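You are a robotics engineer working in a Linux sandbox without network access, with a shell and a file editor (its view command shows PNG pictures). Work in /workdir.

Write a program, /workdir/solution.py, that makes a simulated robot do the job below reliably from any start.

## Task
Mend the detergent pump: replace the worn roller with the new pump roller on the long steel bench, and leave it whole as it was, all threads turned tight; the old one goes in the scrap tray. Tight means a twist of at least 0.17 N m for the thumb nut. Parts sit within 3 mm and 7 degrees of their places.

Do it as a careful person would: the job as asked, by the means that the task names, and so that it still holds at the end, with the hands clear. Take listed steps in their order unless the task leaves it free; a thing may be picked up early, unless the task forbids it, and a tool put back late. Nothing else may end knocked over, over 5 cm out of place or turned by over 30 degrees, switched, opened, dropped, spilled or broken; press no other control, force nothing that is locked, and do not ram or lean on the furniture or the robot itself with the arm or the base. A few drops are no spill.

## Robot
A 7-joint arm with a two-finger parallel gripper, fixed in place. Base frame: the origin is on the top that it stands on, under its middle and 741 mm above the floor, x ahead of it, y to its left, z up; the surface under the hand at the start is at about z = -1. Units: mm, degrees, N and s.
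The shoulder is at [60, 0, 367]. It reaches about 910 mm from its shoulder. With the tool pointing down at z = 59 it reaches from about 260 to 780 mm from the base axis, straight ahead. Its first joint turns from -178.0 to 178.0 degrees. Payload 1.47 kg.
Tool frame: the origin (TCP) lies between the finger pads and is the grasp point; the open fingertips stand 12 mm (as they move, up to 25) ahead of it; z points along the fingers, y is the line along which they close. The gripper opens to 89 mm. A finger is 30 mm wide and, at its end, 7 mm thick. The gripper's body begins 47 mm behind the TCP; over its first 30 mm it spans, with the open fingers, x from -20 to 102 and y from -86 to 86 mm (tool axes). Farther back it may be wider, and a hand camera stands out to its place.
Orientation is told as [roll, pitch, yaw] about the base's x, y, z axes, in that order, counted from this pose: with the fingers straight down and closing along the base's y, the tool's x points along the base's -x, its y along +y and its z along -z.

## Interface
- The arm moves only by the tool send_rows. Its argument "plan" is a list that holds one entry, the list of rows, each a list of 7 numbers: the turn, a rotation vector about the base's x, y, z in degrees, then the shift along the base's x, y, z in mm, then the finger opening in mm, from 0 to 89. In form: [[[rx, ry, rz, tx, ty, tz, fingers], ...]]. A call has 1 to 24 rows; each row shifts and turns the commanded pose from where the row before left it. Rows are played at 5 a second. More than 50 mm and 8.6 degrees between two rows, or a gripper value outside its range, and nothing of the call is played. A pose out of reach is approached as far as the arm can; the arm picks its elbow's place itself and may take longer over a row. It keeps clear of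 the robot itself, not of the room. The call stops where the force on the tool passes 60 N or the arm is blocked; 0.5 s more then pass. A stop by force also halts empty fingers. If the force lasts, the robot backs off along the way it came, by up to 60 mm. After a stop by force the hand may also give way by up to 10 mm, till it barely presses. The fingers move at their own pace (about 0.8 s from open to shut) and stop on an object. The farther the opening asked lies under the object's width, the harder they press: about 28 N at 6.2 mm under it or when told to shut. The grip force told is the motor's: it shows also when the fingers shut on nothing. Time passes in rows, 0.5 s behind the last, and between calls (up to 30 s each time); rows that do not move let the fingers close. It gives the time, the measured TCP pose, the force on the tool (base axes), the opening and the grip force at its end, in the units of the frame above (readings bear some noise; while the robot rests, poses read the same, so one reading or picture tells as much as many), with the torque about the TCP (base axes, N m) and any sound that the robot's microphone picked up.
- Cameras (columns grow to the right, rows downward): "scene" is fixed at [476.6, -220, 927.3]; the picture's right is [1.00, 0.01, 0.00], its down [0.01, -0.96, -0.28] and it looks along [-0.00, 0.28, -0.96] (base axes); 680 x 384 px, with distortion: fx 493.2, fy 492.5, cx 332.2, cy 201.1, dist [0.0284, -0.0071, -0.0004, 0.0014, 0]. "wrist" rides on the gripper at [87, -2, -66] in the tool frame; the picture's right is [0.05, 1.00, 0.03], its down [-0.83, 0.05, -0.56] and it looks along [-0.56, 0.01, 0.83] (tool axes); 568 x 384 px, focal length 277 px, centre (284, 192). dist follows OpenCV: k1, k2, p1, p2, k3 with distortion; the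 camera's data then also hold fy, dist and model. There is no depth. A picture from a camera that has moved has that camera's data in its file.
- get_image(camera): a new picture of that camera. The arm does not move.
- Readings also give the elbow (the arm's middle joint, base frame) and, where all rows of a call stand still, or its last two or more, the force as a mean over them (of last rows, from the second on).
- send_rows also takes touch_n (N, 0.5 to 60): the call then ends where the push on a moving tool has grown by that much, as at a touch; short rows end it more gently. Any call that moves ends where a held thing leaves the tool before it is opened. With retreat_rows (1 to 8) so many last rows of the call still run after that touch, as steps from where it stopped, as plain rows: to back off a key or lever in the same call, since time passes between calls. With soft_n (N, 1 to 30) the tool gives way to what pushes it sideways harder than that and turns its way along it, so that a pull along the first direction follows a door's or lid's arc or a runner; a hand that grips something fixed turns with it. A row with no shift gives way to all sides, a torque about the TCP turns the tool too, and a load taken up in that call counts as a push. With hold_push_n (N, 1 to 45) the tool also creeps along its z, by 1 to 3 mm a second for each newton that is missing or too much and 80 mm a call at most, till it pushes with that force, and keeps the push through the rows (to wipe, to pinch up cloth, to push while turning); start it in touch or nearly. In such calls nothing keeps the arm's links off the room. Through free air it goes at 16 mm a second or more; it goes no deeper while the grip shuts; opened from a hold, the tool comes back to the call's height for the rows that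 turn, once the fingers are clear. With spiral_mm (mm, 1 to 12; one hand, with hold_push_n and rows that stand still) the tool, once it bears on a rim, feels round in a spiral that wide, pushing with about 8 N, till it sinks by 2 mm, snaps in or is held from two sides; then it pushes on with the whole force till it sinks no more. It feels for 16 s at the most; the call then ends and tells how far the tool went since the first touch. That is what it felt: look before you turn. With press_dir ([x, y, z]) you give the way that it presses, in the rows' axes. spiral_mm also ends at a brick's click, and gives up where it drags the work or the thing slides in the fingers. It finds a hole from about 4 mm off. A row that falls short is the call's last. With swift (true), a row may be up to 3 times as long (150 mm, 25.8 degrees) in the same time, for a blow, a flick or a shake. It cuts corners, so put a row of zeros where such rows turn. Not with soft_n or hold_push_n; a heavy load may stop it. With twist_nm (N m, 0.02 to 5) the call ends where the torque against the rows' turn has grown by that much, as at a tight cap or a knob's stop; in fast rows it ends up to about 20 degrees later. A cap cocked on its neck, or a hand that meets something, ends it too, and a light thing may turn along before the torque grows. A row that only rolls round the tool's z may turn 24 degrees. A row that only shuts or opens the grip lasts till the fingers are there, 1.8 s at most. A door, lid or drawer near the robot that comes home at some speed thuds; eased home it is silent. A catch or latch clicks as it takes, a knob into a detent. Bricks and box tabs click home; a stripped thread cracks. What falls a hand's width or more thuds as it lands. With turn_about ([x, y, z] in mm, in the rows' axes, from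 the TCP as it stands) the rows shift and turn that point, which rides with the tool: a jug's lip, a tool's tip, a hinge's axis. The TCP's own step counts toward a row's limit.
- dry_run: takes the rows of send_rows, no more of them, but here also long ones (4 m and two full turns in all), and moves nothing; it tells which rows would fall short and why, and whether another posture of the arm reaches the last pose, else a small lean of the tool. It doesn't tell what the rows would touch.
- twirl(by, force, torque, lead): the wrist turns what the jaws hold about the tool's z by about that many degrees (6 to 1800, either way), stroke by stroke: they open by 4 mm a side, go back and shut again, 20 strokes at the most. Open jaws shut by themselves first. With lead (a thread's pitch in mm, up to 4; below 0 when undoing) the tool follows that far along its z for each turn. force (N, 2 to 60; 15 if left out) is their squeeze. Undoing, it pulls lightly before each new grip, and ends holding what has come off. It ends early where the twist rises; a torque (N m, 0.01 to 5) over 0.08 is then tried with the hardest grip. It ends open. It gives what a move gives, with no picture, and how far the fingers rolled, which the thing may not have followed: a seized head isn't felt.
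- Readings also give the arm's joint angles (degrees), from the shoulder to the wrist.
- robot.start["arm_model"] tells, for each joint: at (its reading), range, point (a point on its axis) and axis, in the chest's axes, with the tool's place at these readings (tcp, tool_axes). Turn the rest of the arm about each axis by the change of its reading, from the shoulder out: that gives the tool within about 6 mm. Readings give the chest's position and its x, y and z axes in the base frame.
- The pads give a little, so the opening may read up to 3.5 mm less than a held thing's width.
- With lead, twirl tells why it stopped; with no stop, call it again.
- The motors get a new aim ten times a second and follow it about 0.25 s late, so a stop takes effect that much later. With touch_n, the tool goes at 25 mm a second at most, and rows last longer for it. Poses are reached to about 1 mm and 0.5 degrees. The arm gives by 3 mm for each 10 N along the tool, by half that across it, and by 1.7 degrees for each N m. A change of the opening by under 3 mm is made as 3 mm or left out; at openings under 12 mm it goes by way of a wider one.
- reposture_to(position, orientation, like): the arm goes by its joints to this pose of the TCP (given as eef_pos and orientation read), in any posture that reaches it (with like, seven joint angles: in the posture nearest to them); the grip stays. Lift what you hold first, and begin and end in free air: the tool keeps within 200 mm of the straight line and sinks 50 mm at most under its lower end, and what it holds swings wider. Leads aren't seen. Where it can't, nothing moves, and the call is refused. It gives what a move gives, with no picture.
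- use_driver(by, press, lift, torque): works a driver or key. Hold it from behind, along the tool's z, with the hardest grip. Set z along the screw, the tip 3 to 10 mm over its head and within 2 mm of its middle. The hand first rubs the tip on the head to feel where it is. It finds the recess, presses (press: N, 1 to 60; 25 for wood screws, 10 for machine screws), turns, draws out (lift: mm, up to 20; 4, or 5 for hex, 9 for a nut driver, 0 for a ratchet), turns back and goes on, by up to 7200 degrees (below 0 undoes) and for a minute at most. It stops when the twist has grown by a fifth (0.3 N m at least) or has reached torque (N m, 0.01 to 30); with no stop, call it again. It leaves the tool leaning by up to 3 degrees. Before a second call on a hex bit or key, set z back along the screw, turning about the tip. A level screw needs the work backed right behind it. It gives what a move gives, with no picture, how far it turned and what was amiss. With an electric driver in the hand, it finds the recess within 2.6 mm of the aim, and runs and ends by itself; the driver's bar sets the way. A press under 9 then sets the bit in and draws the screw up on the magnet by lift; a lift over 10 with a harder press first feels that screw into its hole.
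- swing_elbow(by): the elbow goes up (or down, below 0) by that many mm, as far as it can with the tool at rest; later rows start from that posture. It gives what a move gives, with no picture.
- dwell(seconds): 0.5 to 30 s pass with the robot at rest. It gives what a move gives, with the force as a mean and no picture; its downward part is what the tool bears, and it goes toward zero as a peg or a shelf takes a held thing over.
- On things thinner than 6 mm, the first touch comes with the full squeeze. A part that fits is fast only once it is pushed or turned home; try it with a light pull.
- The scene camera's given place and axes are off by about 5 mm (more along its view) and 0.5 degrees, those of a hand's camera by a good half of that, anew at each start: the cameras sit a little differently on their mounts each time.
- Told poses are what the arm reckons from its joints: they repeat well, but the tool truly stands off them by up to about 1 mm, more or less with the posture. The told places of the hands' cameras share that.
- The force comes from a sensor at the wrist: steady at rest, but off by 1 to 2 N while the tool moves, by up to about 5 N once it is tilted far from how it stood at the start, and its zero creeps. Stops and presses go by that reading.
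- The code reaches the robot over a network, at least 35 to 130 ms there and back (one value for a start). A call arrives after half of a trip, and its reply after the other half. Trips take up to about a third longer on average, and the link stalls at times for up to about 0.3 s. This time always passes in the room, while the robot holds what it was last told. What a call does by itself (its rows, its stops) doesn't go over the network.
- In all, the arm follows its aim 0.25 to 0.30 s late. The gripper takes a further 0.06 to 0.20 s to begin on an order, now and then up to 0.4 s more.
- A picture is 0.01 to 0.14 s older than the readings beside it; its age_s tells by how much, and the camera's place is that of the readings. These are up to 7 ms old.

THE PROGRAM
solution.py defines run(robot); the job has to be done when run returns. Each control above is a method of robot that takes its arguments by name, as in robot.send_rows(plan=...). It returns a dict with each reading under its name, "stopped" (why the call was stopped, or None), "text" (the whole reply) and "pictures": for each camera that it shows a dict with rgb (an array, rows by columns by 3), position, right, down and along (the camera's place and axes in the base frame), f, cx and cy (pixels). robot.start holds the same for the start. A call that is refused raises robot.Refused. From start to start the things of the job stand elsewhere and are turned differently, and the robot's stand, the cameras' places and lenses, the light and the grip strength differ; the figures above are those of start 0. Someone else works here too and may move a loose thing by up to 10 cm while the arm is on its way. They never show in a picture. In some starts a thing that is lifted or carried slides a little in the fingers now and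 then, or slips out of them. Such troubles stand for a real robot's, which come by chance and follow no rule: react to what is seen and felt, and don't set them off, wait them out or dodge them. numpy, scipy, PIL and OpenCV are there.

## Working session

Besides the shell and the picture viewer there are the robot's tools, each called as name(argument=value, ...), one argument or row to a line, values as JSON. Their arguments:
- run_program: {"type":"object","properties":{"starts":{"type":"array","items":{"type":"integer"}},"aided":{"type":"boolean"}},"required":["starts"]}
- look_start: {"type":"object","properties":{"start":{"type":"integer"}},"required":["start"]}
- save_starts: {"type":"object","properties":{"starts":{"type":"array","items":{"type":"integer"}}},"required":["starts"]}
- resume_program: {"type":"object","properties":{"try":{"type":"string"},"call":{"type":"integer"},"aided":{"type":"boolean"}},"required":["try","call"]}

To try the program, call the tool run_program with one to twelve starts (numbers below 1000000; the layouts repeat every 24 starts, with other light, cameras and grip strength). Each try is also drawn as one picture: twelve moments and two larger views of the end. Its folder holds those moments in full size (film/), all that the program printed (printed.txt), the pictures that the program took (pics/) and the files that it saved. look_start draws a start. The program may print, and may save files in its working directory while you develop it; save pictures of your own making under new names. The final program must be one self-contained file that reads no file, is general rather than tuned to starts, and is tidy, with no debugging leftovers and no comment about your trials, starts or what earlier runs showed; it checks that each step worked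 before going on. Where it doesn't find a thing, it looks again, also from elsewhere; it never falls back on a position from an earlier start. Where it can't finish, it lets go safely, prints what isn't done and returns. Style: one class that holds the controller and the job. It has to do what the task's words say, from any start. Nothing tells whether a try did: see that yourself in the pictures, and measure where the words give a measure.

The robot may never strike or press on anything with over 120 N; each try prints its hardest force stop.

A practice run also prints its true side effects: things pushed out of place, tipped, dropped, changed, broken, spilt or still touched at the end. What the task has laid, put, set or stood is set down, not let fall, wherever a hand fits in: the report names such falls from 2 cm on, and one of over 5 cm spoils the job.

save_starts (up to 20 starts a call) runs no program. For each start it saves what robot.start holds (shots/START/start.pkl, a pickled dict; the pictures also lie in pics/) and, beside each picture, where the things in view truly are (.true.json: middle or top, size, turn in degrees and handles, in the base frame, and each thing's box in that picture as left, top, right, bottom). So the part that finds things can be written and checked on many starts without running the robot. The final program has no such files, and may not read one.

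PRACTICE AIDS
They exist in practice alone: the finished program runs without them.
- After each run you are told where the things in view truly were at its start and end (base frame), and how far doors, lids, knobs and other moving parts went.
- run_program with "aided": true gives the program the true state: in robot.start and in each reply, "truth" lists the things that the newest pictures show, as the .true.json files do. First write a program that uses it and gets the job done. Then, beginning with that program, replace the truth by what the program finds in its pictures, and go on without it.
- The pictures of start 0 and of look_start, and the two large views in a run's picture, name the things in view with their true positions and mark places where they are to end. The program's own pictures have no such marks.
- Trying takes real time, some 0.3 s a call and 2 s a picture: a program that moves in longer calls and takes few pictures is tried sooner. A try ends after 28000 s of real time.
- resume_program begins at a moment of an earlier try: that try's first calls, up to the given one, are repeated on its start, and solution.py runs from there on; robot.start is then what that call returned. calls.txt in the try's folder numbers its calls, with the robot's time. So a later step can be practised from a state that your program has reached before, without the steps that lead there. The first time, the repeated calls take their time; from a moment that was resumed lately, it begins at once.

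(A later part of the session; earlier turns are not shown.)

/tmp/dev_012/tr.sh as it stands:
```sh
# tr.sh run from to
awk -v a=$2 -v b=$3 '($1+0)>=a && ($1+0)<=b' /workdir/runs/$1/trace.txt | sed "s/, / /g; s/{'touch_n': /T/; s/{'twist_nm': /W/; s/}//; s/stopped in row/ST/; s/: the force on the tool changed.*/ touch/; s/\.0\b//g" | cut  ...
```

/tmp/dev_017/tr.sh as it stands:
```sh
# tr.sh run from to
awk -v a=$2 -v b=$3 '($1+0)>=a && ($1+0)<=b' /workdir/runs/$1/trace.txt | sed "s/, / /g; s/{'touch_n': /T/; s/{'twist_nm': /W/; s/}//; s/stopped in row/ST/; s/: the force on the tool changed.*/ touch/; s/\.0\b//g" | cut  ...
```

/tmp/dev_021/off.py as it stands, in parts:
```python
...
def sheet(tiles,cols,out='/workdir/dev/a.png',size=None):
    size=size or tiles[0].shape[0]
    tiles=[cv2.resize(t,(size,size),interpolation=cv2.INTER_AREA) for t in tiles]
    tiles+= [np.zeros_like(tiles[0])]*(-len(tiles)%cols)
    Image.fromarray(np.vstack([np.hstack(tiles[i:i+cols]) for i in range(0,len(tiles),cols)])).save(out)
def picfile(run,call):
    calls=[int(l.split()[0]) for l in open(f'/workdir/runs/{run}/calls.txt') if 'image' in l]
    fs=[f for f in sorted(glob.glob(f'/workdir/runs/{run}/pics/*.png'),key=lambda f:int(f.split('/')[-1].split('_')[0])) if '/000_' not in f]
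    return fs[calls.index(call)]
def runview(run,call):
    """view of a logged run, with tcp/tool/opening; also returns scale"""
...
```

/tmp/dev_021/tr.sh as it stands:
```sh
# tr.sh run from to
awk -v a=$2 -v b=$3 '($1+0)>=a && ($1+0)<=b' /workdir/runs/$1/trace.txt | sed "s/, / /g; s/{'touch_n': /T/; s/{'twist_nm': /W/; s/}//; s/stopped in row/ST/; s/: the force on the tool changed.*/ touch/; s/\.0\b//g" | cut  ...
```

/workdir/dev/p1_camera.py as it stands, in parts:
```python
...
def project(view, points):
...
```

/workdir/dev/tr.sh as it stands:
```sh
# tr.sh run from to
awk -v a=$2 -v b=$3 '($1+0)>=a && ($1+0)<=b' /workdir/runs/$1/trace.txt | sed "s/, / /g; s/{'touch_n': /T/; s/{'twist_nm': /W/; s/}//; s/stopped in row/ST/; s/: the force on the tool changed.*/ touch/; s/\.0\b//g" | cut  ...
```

run_program(
  starts=[36,4],
  aided=true,
)

```text
start 36: the program ran to its end; ended at 1313 s after 745 calls; force stops 0; side effects: none; picture: runs/024_start36/film.png
truly, at the start (base frame, mm): pump roller middle [491.0, 298.0, 50.0], turned 14.0 degrees; pump roller middle [479.0, 190.0, 3.0], turned -138.0 degrees; pump roller middle [503.0, 338.0, 50.0], turned 14.0 degrees; roller retainer middle [507.0, 321.0, 70.0], turned 14.0 degrees; pump cover middle [508.0, 315.0, 69.0], turned 14.0 degrees; thumb nut middle [449.0, 300.0, 97.0], turned 14.0 degrees; thumb nut middle [568.0, 330.0, 98.0], turned -134.0 degrees; worn roller middle [531.0, 308.0, 50.0], turned 14.0 degrees; scrap tray top [656.0, 350.0, -5.0], turned 15.0 degrees; detergent pump middle [511.0, 304.0, 43.0], turned 14.0 degrees; tumbler middle [635.0, 60.0, 37.0], turned -120.0 degrees; pivot pin middle [256.0, 373.0, -3.0], turned -82.0 degrees
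truly, at the end (base frame, mm): pump roller middle [491.0, 298.0, 50.0], turned 14.0 degrees; pump roller middle [518.0, 171.0, 0.0], turned 125.0 degrees; pump roller middle [503.0, 338.0, 50.0], turned 14.0 degrees; roller retainer middle [507.0, 321.0, 70.0], turned 14.0 degrees; pump cover middle [508.0, 315.0, 69.0], turned 14.0 degrees; thumb nut middle [449.0, 300.0, 97.0], turned 14.0 degrees; thumb nut middle [363.0, 289.0, 1.0], turned -176.0 degrees; worn roller middle [531.0, 308.0, 50.0], turned 14.0 degrees; detergent pump middle [511.0, 304.0, 43.0], turned 14.0 degrees; tumbler middle [635.0, 60.0, 37.0], turned -120.0 degrees; scrap tray middle [656.0, 350.0, 5.0], turned 15.0 degrees; pizza box left side middle [782.0, 223.0, -8.0], turned to 0.0 degrees (shut 90.0, open 0.0); leaflet middle [478.0, 525.0, 124.0], turned 8.0 degrees; pizza box left front ear middle [797.0, 115.0, -8.0], turned to 0.0 degrees (shut 90.0, open 0.0); pizza box left back ear middle [768.0, 330.0, -8.0], turned to 0.0 degrees (shut 90.0, open 0.0)
truly, parts that move: pizza box left back ear turns from 90 (shut) to 0 (open) degrees: 0 at the start, 0 to 0 on the way, 0 at the end; pizza box left lid wing turns from 90 (shut) to 0 (open) degrees: 0 at the start, 0 to 0 on the way, 0 at the end; pizza box left side turns from 90 (shut) to 0 (open) degrees: 0 at the start, 0 to 0 on the way, 0 at the end; pizza box left front ear turns from 90 (shut) to 0 (open) degrees: 0 at the start, 0 to 0 on the way, 0 at the end; pizza box front wall turns from 90 (shut) to 0 (open) degrees: -0 at the start, -0 to -0 on the way, -0 at the end; pizza box wall top turns from 90 (shut) to 0 (open) degrees: 0 at the start, 0 to 0 on the way, 0 at the end; pizza box inner wall turns from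 90 (shut) to 0 (open) degrees: 0 at the start, 0 to 0 on the way, 0 at the end; pizza box back wall turns from 90 (shut) to 0 (open) degrees: -0 at the start, -0 to -0 on the way, -0 at the end

start 4: the program ran to its end; ended at 930 s after 629 calls; force stops 4, the hardest at 104 N; side effects: none; picture: runs/024_start4/film.png
truly, at the start (base frame, mm): pump roller middle [107.0, 446.0, 49.0], turned 73.0 degrees; pump roller middle [54.0, 285.0, 4.0], turned 69.0 degrees; pump roller middle [80.0, 474.0, 49.0], turned 73.0 degrees; roller retainer middle [96.0, 470.0, 68.0], turned 73.0 degrees; pump cover middle [102.0, 468.0, 67.0], turned 73.0 degrees; thumb nut middle [85.0, 413.0, 92.0], turned 73.0 degrees; thumb nut middle [118.0, 523.0, 94.0], turned -76.0 degrees; worn roller middle [118.0, 483.0, 49.0], turned 73.0 degrees; scrap tray top [147.0, 603.0, -3.0], turned -127.0 degrees; detergent pump middle [111.0, 465.0, 41.0], turned 73.0 degrees; leaflet middle [-98.0, 595.0, 125.0], turned 56.0 degrees; carbon cartridge middle [257.0, 388.0, 106.0], turned -75.0 degrees; pivot pin middle [-131.0, 328.0, 0.0], turned -34.0 degrees; scrap tray middle [147.0, 603.0, 7.0], turned -127.0 degrees; draw lever middle [-114.0, 234.0, 25.0], turned 47.0 degrees; draw lever middle [-188.0, 280.0, 25.0], turned 64.0 degrees
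truly, at the end (base frame, mm): pump roller middle [107.0, 447.0, 49.0], turned 74.0 degrees; pump roller middle [238.0, 533.0, 4.0], turned 2.0 degrees; roller retainer middle [96.0, 470.0, 68.0], turned 74.0 degrees; pump cover middle [101.0, 468.0, 67.0], turned 74.0 degrees; thumb nut middle [85.0, 413.0, 92.0], turned 74.0 degrees; thumb nut middle [28.0, 358.0, 4.0], turned -170.0 degrees; worn roller middle [118.0, 484.0, 49.0], turned 74.0 degrees; carbon cartridge middle [279.0, 402.0, 106.0], turned -92.0 degrees; detergent pump middle [111.0, 465.0, 41.0], turned 74.0 degrees; scrap tray middle [147.0, 603.0, 7.0], turned -127.0 degrees; pizza box left side middle [330.0, 624.0, -6.0], turned to 0.0 degrees (shut 90.0, open 0.0); pizza box left back ear middle [241.0, 684.0, -6.0], turned to 0.0 degrees (shut 90.0, open 0.0); pizza box left front ear middle [421.0, 563.0, -6.0], turned to 0.0 degrees (shut 90.0, open 0.0); pizza box middle [387.0, 709.0, -6.0], turned 56.0 degrees; pizza box left lid wing middle [157.0, 750.0, -6.0], turned to 0.0 degrees (shut 90.0, open 0.0); pizza box back wall middle [297.0, 770.0, -6.0], turned to -0.0 degrees (shut 90.0, open 0.0)
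truly, parts that move: pizza box left back ear turns from 90 (shut) to 0 (open) degrees: 0 at the start, 0 to 0 on the way, 0 at the end; pizza box left side turns from 90 (shut) to 0 (open) degrees: 0 at the start, 0 to 0 on the way, 0 at the end; pizza box left front ear turns from 90 (shut) to 0 (open) degrees: 0 at the start, 0 to 0 on the way, 0 at the end; pizza box left lid wing turns from 90 (shut) to 0 (open) degrees: 0 at the start, 0 to 0 on the way, 0 at the end; pizza box back wall turns from 90 (shut) to 0 (open) degrees: -0 at the start, -0 to -0 on the way, -0 at the end; pizza box front wall turns from 90 (shut) to 0 (open) degrees: -0 at the start, -0 to -0 on the way, -0 at the end; pizza box wall top turns from 90 (shut) to 0 (open) degrees: 0 at the start, 0 to 0 on the way, 0 at the end; pizza box inner wall turns from 90 (shut) to 0 (open) degrees: 0 at the start, 0 to 0 on the way, 0 at the end
```

```bash
cd /workdir && for s in 36 4; do echo == $s; grep -E "DROP|AFTER|MISHAP|^turn up|TEST|REPOST" runs/024_start$s/log.txt | sed 's/, / /g' | cut -c1-150; done
```

```text
== 36
REPOSTURE -46.3 [25.6 -19.4 -4.4 135.3 -1.6 64.1 -157.9] @2
REPOSTURE 25.1 [36.1 7.2 7.2 96.3 -0.8 76.4 -90.4] @36
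REPOSTURE -30.7 [37.6 -10.2 0.5 126.6 0.1 63.3 53.9] @120
DROP thumb nut [] @128
REPOSTURE 28.4 [36.1 -9.7 2.1 125.9 0.4 64.2 66.8] @130
turn up 300.0 55.0 -25.0 [-7.94 0.0 25.29] 0.89 [-1.34 1.43 0.0] -0.0 @140
MISHAP locate a move was stopped in row 2: the held thing left the tool; the commanded pose is now the measured one [343.1 260.9 120.3] 0.0 @147
REPOSTURE 40.3 [73.4 6.4 -5.7 117.9 -40.2 94.8 138.8] @154
REPOSTURE -25.9 [21.7 30.8 -0.7 73.6 0.0 75.7 -0.1] @158
REPOSTURE -23.8 [16.2 21.8 -5.0 87.2 1.6 71.1 120.0] @168
REPOSTURE 23.5 [28.6 44.2 2.4 51.6 -1.7 84.3 -40.8] @175
MISHAP locate the thumb nut was not found [562.7 293.9 334.7] 9.9 @178
REPOSTURE -31.0 [17.4 21.9 -6.5 87.2 2.4 71.1 119.7] @195
REPOSTURE 22.5 [28.9 44.0 1.7 52.2 -1.1 83.9 -41.1] @202
MISHAP locate the thumb nut was not found [562.7 293.8 334.9] 9.9 @205
REPOSTURE -29.3 [16.2 21.8 -5.1 87.2 2.2 71.1 119.9] @222
REPOSTURE 23.2 [29.1 43.8 1.7 52.4 -1.5 83.8 -40.6] @229
MISHAP locate the thumb nut was not found [563.0 293.0 334.4] 9.9 @232
AFTER the thumb nut was not found toppled [((-61 0 105) 0 0)] @234
DROP new roller [((0 23 58) 0 0) ((78 -147 11) 0 -101)] @256
REPOSTURE 34.4 [13.0 16.1 5.9 95.4 -1.8 68.7 2.5] @258
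AFTER None bench [((78 -147 11) 0 -101)] @266
DROP new roller [((0 23 58) 0 0) ((62 -196 9) 90 -146)] @287
REPOSTURE 21.9 [11.7 10.7 6.1 102.6 -1.3 66.5 1.1] @292
turn up 139.53 -25.0 55.0 [1.01 0.0 22.03] 0.67 [0.52 -0.68 0.0] -2.03 @306
REPOSTURE 100.8 [80.5 -14.9 -69.1 135.7 65.3 33.1 -109.1] @321
REPOSTURE -48.0 [20.6 7.7 -0.4 106.3 0.3 66.0 -44.9] @326
AFTER None bench [((7 -126 11) 180 -176)] @334
DROP new roller [((0 23 58) 0 0) ((26 -108 9) 90 27)] @355
REPOSTURE -25.0 [21.4 11.1 -3.1 101.9 0.7 67.2 -0.2] @360
turn up -52.28 0 0 [0.0 0.0 19.87] 0.71 [-1.42 1.39 0.0] 3.87 @373
turn up 36.8 -25.0 55.0 [1.01 0.0 22.03] 0.47 [-0.57 1.48 0.0] -1.22 @398
turn up 37.76 0 0 [0.0 0.0 19.87] 0.64 [-0.73 1.1 0.0] -3.14 @409
turn up 32.74 -25.0 55.0 [1.01 0.0 22.03] 0.42 [0.39 1.8 -0.0] -1.05 @434
turn up 31.6 0 0 [0.0 0.0 19.87] 0.66 [-0.32 0.65 0.0] 1.52 @445
MISHAP locate the new roller could not be stood up [516.6 170.9 67.7] 29.9 @459
turn up 32.48 -25.0 55.0 [1.01 0.0 22.03] 0.43 [0.07 1.73 -0.0] -0.78 @477
turn up 38.31 0 0 [0.0 0.0 19.87] 0.68 [-0.3 0.53 0.0] -2.66 @488
turn up 30.08 -25.0 55.0 [1.01 0.0 22.03] 0.44 [0.15 1.75 -0.0] -3.11 @513
turn up 36.57 0 0 [0.0 0.0 19.87] 0.71 [-0.68 -0.1 0.0] -0.78 @527
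turn up 29.53 -25.0 55.0 [1.01 0.0 22.03] 0.42 [0.1 1.83 0.0] -2.83 @552
MISHAP locate the new roller could not be stood up [524.3 175.7 63.4] 46.0 @552
turn up 36.9 0 0 [0.0 0.0 19.87] 0.69 [-0.0 1.33 0.0] -3.12 @567
turn up 37.01 -25.0 55.0 [1.01 0.0 22.03] 0.49 [0.39 2.05 -0.0] -4.18 @592
turn up 28.97 0 0 [0.0 0.0 19.87] 0.57 [-0.61 0.63 0.0] 4.08 @603
turn up 38.55 -25.0 55.0 [1.01 0.0 22.03] 0.5 [0.83 1.75 -0.0] -5.25 @628
turn up 36.74 0 0 [0.0 0.0 19.87] 0.64 [-0.59 1.09 0.0] -3.81 @639
MISHAP locate the new roller could not be stood up [516.7 170.9 67.5] 29.9 @653
turn up 37.7 -25.0 55.0 [1.01 0.0 22.03] 0.49 [0.97 1.54 0.0] -3.11 @668
turn up 29.47 0 0 [0.0 0.0 19.87] 0.59 [-0.19 0.81 0.0] 3.6 @679
turn up 37.14 -25.0 55.0 [1.01 0.0 22.03] 0.45 [0.6 1.9 -0.0] -3.69 @704
REPOSTURE -20.3 [24.7 26.1 -0.5 79.3 -5.5 98.9 -12.8] @706
turn up 37.56 0 0 [0.0 0.0 19.87] 0.7 [-0.47 1.53 -0.0] -6.78 @716
turn up 29.92 -25.0 55.0 [1.01 0.0 22.03] 0.44 [-0.72 0.58 0.0] 5.98 @741
MISHAP locate the new roller could not be stood up [524.5 174.4 63.4] 46.3 @741
AFTER the new roller could not be stood up toppled [((-26 -141 8) 90 111) ((0 23 58) 0 0)] @743
== 4
REPOSTURE 20.4 [86.7 13.5 6.6 88.3 -1.7 78.2 -49.6] @33
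DROP thumb nut [((-115 54 10) 58 10) ((-58 0 97) 0 1)] @131
REPOSTURE -27.9 [95.1 -20.1 0.9 135.8 0.3 64.3 -27.1] @133
turn up -43.82 -25.0 55.0 [0.0 0.0 19.74] 0.72 [-0.96 0.71 -0.0] 15.56 @144
MISHAP locate something is in the way [22.5 366.6 60.4] 34.3 @146
turn up -44.31 0 0 [0.0 0.0 19.74] 0.62 [-0.02 0.34 -0.0] -1.54 @162
REPOSTURE 44.8 [87.9 -22.5 6.3 137.8 2.8 64.3 -7.4] @178
turn up -8.87 -25.0 55.0 [0.0 0.0 19.74] 0.56 [-2.73 0.27 0.0] -17.38 @191
MISHAP locate a move was stopped in row 4: the force on the tool passed its limit at 86 N (the readings are from after the s [200.1 368.1 138.7] 34.3 
MISHAP locate a move was stopped in row 8: the force on the tool passed its limit at 104 N (the readings are from after the  [213.5 369.8 148.4] 50.4 
turn up 92.0 0 0 [0.0 0.0 19.74] 0.88 [0.38 -0.31 0.0] -0.8 @238
turn up 101.71 0 0 [0.0 0.0 19.74] 0.89 [0.11 0.1 0.0] -1.4 @264
turn up 101.08 0 0 [0.0 0.0 19.74] 0.83 [0.23 0.01 0.0] -2.58 @289
turn up 102.4 0 0 [0.0 0.0 19.74] 0.89 [0.04 0.15 0.0] -2.68 @314
turn up 102.17 0 0 [0.0 0.0 19.74] 0.86 [-0.0 0.18 0.0] -1.59 @339
MISHAP locate the thumb nut could not be stood up [28.6 356.3 71.1] 34.3 @353
AFTER the thumb nut could not be stood up toppled [((-127 38 9) 90 117) ((-58 0 97) 0 1)] @355
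TEST travel a move was stopped in row 6: the force on the tool passed its limit at 85 N (the readings are from after the stop); the commanded pose is 
DROP new roller [((0 22 54) 0 1) ((106 -128 7) 90 162)] @378
REPOSTURE -47.8 [67.0 16.3 0.4 94.9 -0.1 68.8 -17.9] @380
turn up 138.57 -25.0 55.0 [1.01 0.0 22.03] 0.51 [0.0 -0.1 0.0] 6.99 @390
MISHAP locate a move was stopped in row 1: the held thing left the tool; the commanded pose is now the measured one [254.3 526.6 77.4] 0.0 @399
REPOSTURE 62.8 [33.1 31.0 22.6 88.0 40.6 83.8 -118.0] @406
REPOSTURE 21.6 [69.4 11.3 2.5 101.8 -0.7 66.8 0.5] @410
AFTER None bench [((76 -219 9) 0 -117)] @415
DROP new roller [((67 -147 7) 90 -32)] @436
REPOSTURE -27.3 [68.4 12.9 -0.3 99.5 0.1 67.6 -77.6] @438
turn up 138.98 -25.0 55.0 [1.01 0.0 22.03] 0.57 [0.1 0.71 0.0] -4.61 @448
MISHAP locate a move was stopped in row 2: the held thing left the tool; the commanded pose is now the measured one [254.8 496.6 69.3] 0.0 @454
turn up 308.96 55.0 -25.0 [-5.36 0.0 23.62] 0.81 [-0.93 0.85 0.0] 4.39 @471
REPOSTURE 63.1 [58.1 9.0 11.6 104.9 -1.9 66.1 -14.8] @490
AFTER None bench [((43 -137 9) 0 82)] @498
DROP new roller [((98 -184 9) 180 -91)] @519
AFTER None bench [((98 -184 9) 180 -91)] @528
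TEST travel a move was stopped in row 6: the force on the tool passed its limit at 66 N (the readings are from after the stop); the commanded pose is 
DROP new roller [((0 22 54) 0 1) ((73 -183 7) 90 -25)] @549
REPOSTURE -35.8 [66.5 13.0 1.7 99.4 0.3 66.8 -10.5] @552
turn up 139.29 -25.0 55.0 [1.01 0.0 22.03] 0.39 [0.08 0.8 0.0] 2.14 @562
turn up 320.39 55.0 -25.0 [-5.36 0.0 23.62] 0.89 [-0.37 0.26 -0.0] -1.27 @573
REPOSTURE 65.0 [58.3 9.0 11.2 104.9 -1.8 66.2 -14.9] @590
turn up 85.47 -25.0 55.0 [1.01 0.0 22.03] 0.61 [0.01 0.24 0.0] 1.14 @600
REPOSTURE 71.6 [33.1 30.1 22.4 89.3 41.1 82.9 -118.6] @616
AFTER None bench [((100 -112 9) 0 -71)] @628
```

```bash
cd /workdir && awk -F@ '$NF>=128 && $NF<=178' runs/024_start36/log.txt | grep -E "^see" | sed 's/, / /g; s/thumb nut//' | cut -c1-100 | awk 'NR<8 || /\[3[4-8][0-9]\.[0-9]* (2[6-9]|30)/' | head -30; python - <<'E'
import sys; sys.path.insert(0,'/workdir/dev')
from off import *
run='024_start36'
def pics(run,a,b): return [c for c in [int(l.split()[0]) for l in open(f'/workdir/runs/{run}/calls.txt') if 'image' in l] if a<=c<=b and 'wrist' in picfile(run,c)]
tiles=[]
views=[runview(run,c) for c in pics(run,152,178)]; sc=views[0]['scale']; z0=views[0]['origin'][2]
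for v in views[:4]:
    c=project(v,np.array([363,289,1.])); 
    im=cv2.getRectSubPix(np.clip(255*(v['rgb']/255)**0.6,0,255).astype(np.uint8),(70,70),(float(c[0]),float(c[1])))
    tiles.append(cv2.resize(im,(300,300),interpolation=cv2.INTER_CUBIC))
sheet(tiles,4)
E
```

```text
see  0.0 [355.11 247.37 11.2] [np.float64(0.74) np.float64(0.61) np.float64(0.81)] @136
seen  toppled [352.54 245.43 11.2] -0.0 @136
see  0.0 [539.98 510.57 11.2] [np.float64(0.0) np.float64(0.0) np.float64(0.0)] @161
see  0.0 [416.98 485.97 11.2] [np.float64(0.0) np.float64(0.0) np.float64(0.0)] @161
see  0.0 [599.43 494.17 11.2] [np.float64(0.0) np.float64(0.0) np.float64(0.0)] @161
see  0.0 [447.73 514.67 11.2] [np.float64(0.0) np.float64(0.0) np.float64(0.0)] @161
see  0.0 [587.13 360.92 11.2] [np.float64(0.01) np.float64(0.16) np.float64(0.09)] @161
see  0.0 [388.28 295.32 11.2] [np.float64(0.25) np.float64(0.38) np.float64(0.17)] @161
see  0.0 [388.28 293.27 11.2] [np.float64(0.13) np.float64(0.32) np.float64(0.13)] @164
see  0.0 [388.28 266.62 11.2] [np.float64(0.0) np.float64(0.05) np.float64(0.0)] @174
see  0.0 [388.28 270.72 11.2] [np.float64(0.0) np.float64(0.0) np.float64(0.0)] @178
```

View /workdir/dev/a.png

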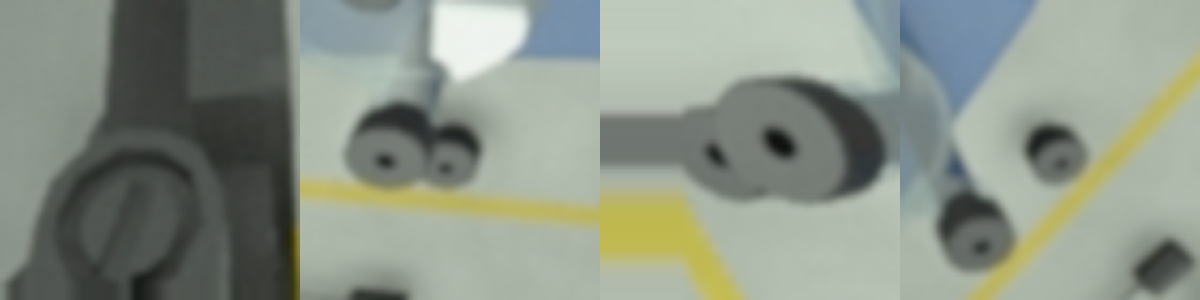

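```bash
cd /workdir && f(){ sh dev/tr.sh $1 $2 $3 | grep -v " pic" | sed -E 's/ e \[[^]]*\]//; s/ T -?[0-9.]+ g/ g/; s/ t[0-9]+ / /' ; }; f 024_start36 307 320; echo; f 024_start4 391 399; echo; f 024_start4 604 615;  grep "pose room" runs/024_start36/log.txt | awk -F@ '$NF>=300 && $NF<=320'
```

```text
307 n1 [0 0 0 0] 31  > [610.7 146 63.3] o [0 -25 -40.5] F [-1.1 0.2 0.1] g 30.7 j [20 40 -2 111 -54 25 -73] 
308 n4 [0 0.7 -0.6 -17.9] 31 T6 > [611.4 145.3 45.1] o [0 -25 -40.5] F [-1.3 0.2 0.3] g 30.7 j [20 43 -3 110 -55 24 -71] 
309 n4 [0 0 0.1 -15.7] 31 T6 > [611.3 145.2 30.3] o [0 -25 -40.5] F [-1.2 0.4 0.1] g 30.7 j [21 45 -4 108 -56 23 -69] 
310 n2 [0 0.1 0.2 -8.9] 31 T6 > [611.5 146.4 20.9] o [0 -25 -40.5] F [-1.1 0.2 0.2] g 30.7 j [21 47 -4 108 -56 22 -68] 
311 n1 [0 0 0 0] 0  > [611.6 146.3 21] o [0 -25 -40.5] F [-1.1 0.2 0.4] g 19.2 j [21 47 -4 108 -56 22 -68] 
312 n2 [0 0 0 45] 0  > [611.1 145.6 65.6] o [0 -25 -40.5] F [-0.9 0.2 0.3] g 19.2 j [19 40 -1 111 -54 26 -73] 
313 n1 [0 0 0 2.7] 0  > [611.4 145.8 68.6] o [0 -25 -40.6] F [-1.1 0.3 0] g 19.2 j [19 39 -1 111 -53 26 -73] 
314 n14 [-74.3 -71.3 32.3 0] 0  > [540.4 178.1 68.9] o [-0.3 55.1 -115.1] F [-0.6 0.9 -1.9] g 19.2 j [-58 75 60 135 13 -9 -107] 
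315 n7 [0 0 0 -30] 0 T3 > [540.3 178.8 38.1] o [-0.4 55 -115] F [-0.5 0.8 -1.6] g 19.2 j [-57 79 58 132 11 -10 -109] 
316 n13 [0 0 0 -15.6] 0 T3 > [540 178.2 23.7] o [-0.4 55 -115] F [-0.8 0.9 -1.7] g 19.2 j [-56 81 56 131 10 -10 -110] 
317 n12 [0 0 0 -14.4] 0 T3 > [540.9 178.1 17.9] o [-0.4 55 -115] F [-0.5 0.4 -0.9] g 19.2 j [-56 82 56 130 9 -10 -110] ST 7 touch
318 n2 [0 0 0 1.5] 31  > [540.3 178.1 19.6] o [-0.3 55 -115] F [-0.5 0.4 -1.4] g 30.4 j [-56 82 56 130 9 -10 -110] 
319 n4 [0 0 0 45] 31  > [540 178.2 64.9] o [-0.3 55 -115] F [-0.5 0.6 -1.8] g 30.4 j [-58 75 60 135 11 -10 -106] 
320 n8 [0 0 0 270.6] 31  > [539.7 178.7 335.5] o [0 54.9 -115] F [-0.5 0.7 -1.2] g 30.4 j [-86 40 101 141 22 15 -80] 

391 n1 [0 0 0 0] 29  > [247.6 539.5 65.7] o [-0.1 -24.9 -41.4] F [0.4 0.2 -0.5] g 29.7 j [76 51 3 87 -28 59 -42] 
392 n4 [0 0.7 0.3 -17.7] 29 T6 > [248.5 539.7 48.3] o [-0.1 -25 -41.4] F [0.4 0.2 -0.4] g 29.7 j [76 53 3 86 -29 58 -42] 
393 n4 [0 -0.2 0.2 -16.3] 29 T6 > [248.6 540.1 31.3] o [-0.1 -25 -41.4] F [0.5 0.2 -0.4] g 29.7 j [76 55 3 85 -29 57 -41] 
394 n2 [0 -0.3 -0.2 -7.3] 29 T6 > [247.7 540.2 24.8] o [-0.1 -25 -41.4] F [0.2 0.3 -0.2] g 29.7 j [76 56 3 84 -29 56 -41] 
395 n1 [0 0 0 0] 0  > [247.7 540.2 24.8] o [-0.1 -25 -41.4] F [0.4 0.2 -0.2] g 18.5 j [76 56 3 84 -29 56 -41] 
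396 n2 [0 0 0 45] 0  > [247.7 539.9 69.2] o [-0.2 -24.9 -41.4] F [0.5 0.2 -0.6] g 18.5 j [75 50 4 87 -28 60 -42] 
397 n1 [0 0 0 8.5] 0  > [247.9 539.2 77.6] o [-0.2 -25 -41.4] F [0.3 0.2 -0.6] g 18.5 j [75 49 4 87 -28 60 -43] 
398 n11 [21.4 6.3 -13.9 0] 0  > [254.2 526.5 78.5] o [-0.2 54.8 -19.8] F [-0.8 1.1 0.1] g 12.8 j [16 69 48 90 6 56 -117] 
399 n1 [0 0 0 -8] 0  > [254.3 526.6 77.4] o [-0.1 54.8 -19.8] F [-0.7 1.1 -0.2] g 0 j [16 70 48 90 6 56 -117] ST 1: the held thing left the tool; the commanded po

604 n2 [0 -0.4 -0.3 -8.4] 29 T6 > [252.1 501.2 23.2] o [0.2 -25.4 -94.7] F [0.3 0.5 -0.2] g 28.8 j [67 59 6 77 -12 69 -7] 
605 n1 [0 0 0 0] 0  > [252.2 501.2 23.3] o [0.2 -25.4 -94.7] F [0.6 0.5 0.1] g 18.5 j [67 59 6 77 -12 69 -7] 
606 n2 [0 0 0 45] 0  > [251.5 501.1 68] o [0.1 -25.4 -94.7] F [0.6 0.7 -0.4] g 18.5 j [67 54 7 80 -12 72 -7] 
607 n1 [0 0 0 25.7] 0  > [251.4 500.4 93.6] o [0.1 -25.4 -94.7] F [0.4 0.8 -0.4] g 18.5 j [66 51 7 80 -12 75 -8] 
608 n14 [74.4 2.9 24.8 0] 0  > [254.6 526.6 94.6] o [0.2 54.6 -20.1] F [-0.5 1.4 -0.2] g 18.5 j [10 73 56 92 -4 56 -110] 
609 n1 [0 0 0 -24] 0  > [255.1 526.2 69.8] o [0.3 54.7 -20] F [-0.6 1.5 0.2] g 18.5 j [11 76 54 90 -4 55 -111] 
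610 n7 [0 0 0 -30] 0 T3 > [254.3 526.3 40.2] o [0.2 54.7 -20] F [-0.7 1.1 -0.1] g 18.5 j [13 79 52 88 -5 54 -112] 
611 n13 [0 0 0 -15.6] 0 T3 > [254.7 526.5 24.7] o [0.2 54.7 -20] F [-0.7 1.1 -0.3] g 18.5 j [14 81 52 86 -6 54 -113] 
612 n12 [0 0 0 -14.4] 0 T3 > [254.5 526.4 19.8] o [0.2 54.7 -20] F [-0.8 1.4 0.6] g 18.5 j [14 81 51 86 -6 54 -114] ST 6 touch
613 n2 [0 0 0 1.5] 29  > [254.5 526.2 21.4] o [0.2 54.7 -20] F [-0.6 1.3 0] g 29.7 j [14 81 51 86 -6 54 -114] 
614 n4 [0 0 0 45] 29  > [253.9 525.9 66] o [0.2 54.7 -20] F [-0.7 1.5 -0.1] g 29.7 j [11 76 54 90 -4 54 -111] 
615 n8 [0 0 0 268.7] 29  > [255 525.7 334.8] o [0.3 54.6 -20] F [-0.7 1.4 -0.3] g 29.7 j [2 53 72 92 6 72 -96] 
pose room 1.63 [62.67, -195.87, 9.85] 125.26 -25.0 @301
pose room -5.43 [62.67, -195.87, 9.85] -54.74 55.0 @301
pose room -4.2 [62.67, -195.87, 9.85] 125.26 0 @301
pose room -4.2 [62.67, -195.87, 9.85] 125.26 0 @301
pose room 35.0 [9.19, -126.16, 23.61] 50.83 55.0 @312
```

```bash
cd /workdir && ls dev runs | head -100 && wc -l dev/*.py && cat dev/mk.sh && cat dev/p0_head.py dev/p6_arm.py
```

```text
dev:
a.png
b.png
base.py
covers.pkl
crop.py
ed.py
geo.py
lay.py
lay2.py
log.py
m0.png
m1.png
m2.png
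m3.png
mk.sh
mont.py
off.py
p0_head.py
p1_camera.py
p2_edges.py
p3_models.py
p4_find.py
p5_map.py
p6_arm.py
p7_pump.py
p8_room.py
p9_job.py
t1.py
t_find.py
t_geo.py
t_geo2.py
t_map.py
t_mod.py
t_nut.py
t_scene.py
test_drop.py
tr.sh
v0.py

runs:
003_start0
004_start0
005_start0
006_start1
006_start2
007_start2
007_start7
007_start8
007_start9
008_start1
008_start15
008_start18
008_start20
008_start21
008_start28
008_start33
008_start5
009_start33
010_start16
010_start18
010_start20
010_start33
010_start4
010_start5
011_start0
012_start1
012_start16
012_start2
012_start20
012_start22
012_start3
012_start4
012_start9
013_start2
014_start4
015_start9
016_start20
017_start10
017_start11
017_start12
017_start13
017_start14
017_start15
017_start17
017_start18
017_start5
017_start6
017_start7
017_start8
018_start10
018_start17
019_start14
019_start15
019_start19
019_start22
019_start23
019_start24
019_start25
019_start4
    34 dev/base.py
    10 dev/crop.py
    11 dev/ed.py
    43 dev/geo.py
    19 dev/lay.py
    23 dev/lay2.py
    42 dev/log.py
    10 dev/mont.py
    46 dev/off.py
    45 dev/p0_head.py
   122 dev/p1_camera.py
   140 dev/p2_edges.py
   161 dev/p3_models.py
    69 dev/p4_find.py
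    53 dev/p5_map.py
   174 dev/p6_arm.py
   114 dev/p7_pump.py
   147 dev/p8_room.py
   560 dev/p9_job.py
    22 dev/t1.py
     9 dev/t_find.py
    14 dev/t_geo.py
    10 dev/t_geo2.py
    16 dev/t_map.py
    16 dev/t_mod.py
    27 dev/t_nut.py
     9 dev/t_scene.py
    42 dev/test_drop.py
    13 dev/v0.py
  2001 total
cd /workdir && cat dev/p?_*.py dev/log.py > solution.py && python3 -c "exec(open('solution.py').read())"
"""Replaces the worn roller of the detergent pump.

The pump is opened (thumb nuts, cover, retainer), the worn roller goes to the scrap tray, the
new one onto its pin, and the pump is closed and tightened. Parts are found by fitting their
outlines to the hand camera's pictures. Units: mm, degrees, N, N m.
"""
from types import SimpleNamespace

import cv2
import numpy as np
from scipy import ndimage
from scipy.spatial.transform import Rotation as Rot

UP = np.array([0.0, 0.0, 1.0])
FINGERS_DOWN = np.diag([-1.0, 1.0, -1.0])
LIGHT, BLUE, FAINT = 0, 1, 2

# The pump at its nominal size, from the bench under its rotor; x runs through the studs.
BASE_LOW, BASE_HIGH = (-74.6, -63.0, -10.0), (74.6, 55.4, 43.0)
NOZZLE_X, NOZZLE_Y, NOZZLE_RADIUS, NOZZLE_TOP = 52.0, -71.0, 8.0, 27.0
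WELL_RADIUS, WELL_TOP = 39.6, 53.3
STUD_X, STUD_TOP, PITCH, THREAD = 59.6, 100.5, 1.0, 5.8
POST_RADIUS, POST_TOP = 7.6, 88.8
PIN_CIRCLE, PIN_ANGLES, PIN_TOP = 23.1, (90.0, 210.0, 330.0), 75.5
ROLLER_TOP, ROLLER_RADIUS, ROLLER_HEIGHT, ROLLER_BORE = 69.1, 9.6, 23.0, 3.15
HUB_TOP, HUB_RADIUS, HUB_HEIGHT, RETAINER_HEIGHT, EYE_RADIUS, EYE_BORE = 85.6, 7.5, 12.55, 16.5, 7.1, 3.45
KNOB_TOP, KNOB_RADIUS, KNOB_HEIGHT = 110.1, 9.5, 16.0
COVER_RADIUS, COVER_HEIGHT, EAR_RADIUS, EAR_BORE = 47.4, 67.8, 10.7, 3.85
NUT_TOP, NUT_RADIUS, NUT_HEAD, NUT_HEIGHT, NUT_BORE, NUT_COLLAR = 113.3, 12.3, 12.9, 19.5, 3.3, 8.0
TRAY_HALF, TRAY_HEIGHT, TRAY_FLOOR = (40.0, 45.0), 28.0, 4.0

# The arm: the wrist lies inward of the TCP and behind it, and keeps within a span of the shoulder.
SHOULDER = np.array([60.0, 0.0, 367.0])
WRIST_INWARD, WRIST_BEHIND, WRIST_FOLDED, WRIST_SPAN = 76.0, 247.0, 170.0, 628.0
NEAREST, WIDEST_SWING, WRIST_RANGE = 270.0, 97.0, 145.0

BENCH_GUESS = -5.0
HIGH, SURVEY_HEIGHT = 335.0, 400.0
LEANS = (*range(0, 33, 4), -8, -16)
LEAN_BACK, LEAN_OUT = -25.0, 55.0
BARE = -100.0
LEVELS = np.arange(-10.0, 300.0, 10.0)
TIGHT = 0.26
TRIES = 4
CELL, PRESS = 3.0, 3.8


class PumpRepair:
    """The arm's controller and the job."""

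    def __init__(self, robot):
        self.robot = robot
        self.reading = robot.start
        self.aim, self.aim_axes = self.position, self.axes
        self.jaws = float(robot.start["opening"])
        self.fix, self.tare = np.zeros(6), np.zeros(3)
        self.origin, self.yaw, self.scale = None, 0.0, 1.0
        self.grid = self.relief = self.room = self.tray = self.held = None
        self.offset, self.tilt, self.twist = np.zeros(3), 0.0, 0.0
        self.nuts, self.cover, self.retainer = [make_nut(STUD_X), make_nut(-STUD_X)], make_cover(), make_retainer()
        self.worn, self.new = make_roller("worn roller", "brown"), make_roller("new roller", "white")
        self.new.where = "lost"
        self.parts = [self.cover, self.retainer, *self.nuts, self.worn, self.new]

    # ------------------------------------------------------------ readings and motion

    @property
    def position(self):
        return np.array(self.reading["eef_pos"], float)

    @property
    def axes(self):
        return Rot.from_euler("xyz", self.reading["orientation"], degrees=True).as_matrix() @ FINGERS_DOWN

    @property
    def heading(self):
        return bearing(self.aim_axes[:, 1]) + 90

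    @property
    def lean(self):
        return float(np.degrees(np.arcsin(self.aim_axes[2, 0])))

    def easy_heading(self, place):
        """The heading at which the last joint would be in the middle of its range there."""
        return self.heading + self.reading["joint angles"][6] + wrap(azimuth(place) - azimuth(self.position))

    def turn_to(self, place, heading):
        """The turn to that heading which keeps the last joint within its range."""
        easy = self.easy_heading(place)
        return easy + wrap(heading - easy) - self.heading

    def play(self, rows, **options):
        """Plays rows of (turn, shift, opening) and tells why they were stopped, if they were."""
        rows = np.array(rows, float)
        rows[:, :6] = np.diff(np.round(np.cumsum(rows[:, :6], 0), 1), axis=0, prepend=0)
        for part in np.array_split(rows, (len(rows) + 23) // 24):
            self.reading = self.robot.send_rows(plan=[part.tolist()], **options)
            self.jaws = float(part[-1, 6])
            travel = part[:, 3:6].sum(0)
            trace(self, part, options)
            if self.reading["stopped"] or "hold_push_n" in options:
                if "touch_n" in options and not part[:, :3].any():
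                    self.aim = self.aim + unit(travel) * (unit(travel) @ (self.position - self.aim))
                else:
                    self.aim, self.aim_axes = self.position, self.axes
                return self.reading["stopped"]
            self.aim = self.aim + travel
            for turn in part[:, :3]:
                self.aim_axes = rotation(turn) @ self.aim_axes
        return None

    def rest(self, count=1, opening=None):
        return [[0, 0, 0, 0, 0, 0, self.jaws if opening is None else opening]] * count

    def line(self, shift, step):
        count = max(1, int(np.ceil(np.linalg.norm(shift) / step)))
        return [[0, 0, 0, *(np.asarray(shift) / count), self.jaws]] * count

    def roll(self, angle, rise=0.0, step=23.5):
        """Rows that roll the tool about its own axis, anticlockwise from above."""
        count = max(1, int(np.ceil(abs(angle) / step)))
        back = -self.aim_axes[:, 2]
        return [[*(back * angle / count), *(back * rise / count), self.jaws]] * count

    def go(self, place=None, heading=None, lean=None, step=35.0):
        """Moves through free air in a straight line, and once more if that ends off the mark."""
        place = self.aim if place is None else np.array(place, float)
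        heading = self.heading if heading is None else heading
        goal = tool_axes(heading, self.lean if lean is None else lean)
        for _ in range(2):
            turn, shift = self.turn_to(place, heading), place - self.aim
            tip = Rot.from_matrix((rz(turn) @ self.aim_axes).T @ goal).as_rotvec(degrees=True)
            count = 1 + int(max(np.linalg.norm(shift) / step, np.hypot(turn, np.linalg.norm(tip)) / 8.0))
            stages = [rz(turn * t) @ self.aim_axes @ rotation(tip * t) for t in np.linspace(0, 1, count + 1)]
            stopped = self.play([[*Rot.from_matrix(b @ a.T).as_rotvec(degrees=True), *(shift / count), self.jaws]
                                 for a, b in zip(stages, stages[1:])])
            if stopped:
                raise RuntimeError(f"a move was {stopped}")
            if np.linalg.norm(self.position - place) > 2.5:
                self.play(self.rest(2))
            if np.linalg.norm(self.position - place) <= 2.5:
                return
            self.aim, self.aim_axes = self.position, self.axes
        if np.linalg.norm(self.position - place) > 6:
            raise RuntimeError("the arm did not get where it should")

    def rise(self, height, step=35.0):
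        if self.aim[2] < height - 1:
            self.go([*self.aim[:2], height], step=step)

    def raise_elbow(self):
        """Brings the arm back into an upright plane if its elbow has swung aside."""
        _, shoulder, swivel, elbow, _, wrist, roll = self.reading["joint angles"]
        if abs(swivel) > 20:
            self.reading = self.robot.reposture_to(
                position=self.reading["eef_pos"], orientation=self.reading["orientation"],
                like=[azimuth(self.position), shoulder, 0.0, elbow, 0.0, wrist, roll])
            self.aim, self.aim_axes = self.position, self.axes
            trace(self, None, None)
            log('REPOSTURE', swivel, self.reading["joint angles"])

    def fly(self, place, heading, height=HIGH):
        """Goes round the base above everything on the bench, as near to the place as is easy."""
        goal = within_reach(np.array([*place[:2], height]))
        if self.aim[2] < HIGH - 1:
            above = np.array([*self.aim[:2], HIGH])
            self.go(above if reaches(above, self.heading, self.lean) else within_reach(above))
        self.raise_elbow()
        start, swing = azimuth(self.aim), azimuth(goal) - azimuth(self.aim)
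        radii = apart(self.aim, SHOULDER), apart(goal, SHOULDER)
        legs = int(abs(swing) // 35) + 1 + (abs(start) > WIDEST_SWING + 1)
        for leg in range(1, legs):
            radius = np.interp(leg, (0, legs), radii)
            self.go(SHOULDER + rz(start + swing * leg / legs) @ [radius, 0, height - SHOULDER[2]],
                    self.heading + swing / legs, step=48.0)
        self.go(goal, heading, 0.0, step=48.0)

    def approach(self, point, target, heights, touch=6.0):
        """Brings a point of the tool down over a target in legs that each undo the last one's error."""
        for height in heights:
            shift = target + height * UP - (self.position + self.axes @ point)
            if self.play(self.line(shift, 5.0), touch_n=touch):
                raise RuntimeError("something is in the way")
        self.tare = self.reading["wrist_force"]

    def lower(self, depth, touch=3.0, step=1.2):
        """Goes down until something bears the tool; true if it does."""
        return bool(self.play(self.line(-depth * UP, step), touch_n=touch))

    def tug(self, height):
        """Pulls up lightly; true if something holds the tool back."""
        for _ in range(3):
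            start = self.position[2]
            if not self.play(self.line(height * UP, 0.7), touch_n=3.0):
                break
            if self.position[2] < start + 0.5:
                return True
        return False

    def feel_in(self):
        """Presses down and feels round for a hole, then gives way to whatever force is left."""
        self.play(self.rest(2), hold_push_n=6.0, spiral_mm=4.0, press_dir=[0, 0, -1])
        for _ in range(4):
            force = np.subtract(self.reading["wrist_force"], self.tare)
            if np.linalg.norm(force) > 2.5:
                self.play(self.line(0.5 * force, 3.0))
                self.aim = self.position

    def look(self):
        self.play(self.rest())
        reply = self.robot.get_image(camera="wrist")
        trace(self, None, None)
        log_truth(self, reply)
        fingers = self.position + finger_blocks(self.reading["opening"]) @ self.axes.T
        return hide(make_view(reply["pictures"]["wrist"], self.fix), fingers)

    def overview(self):
        trace(self, None, None)
        return make_view(self.robot.get_image(camera="scene")["pictures"]["scene"])
```

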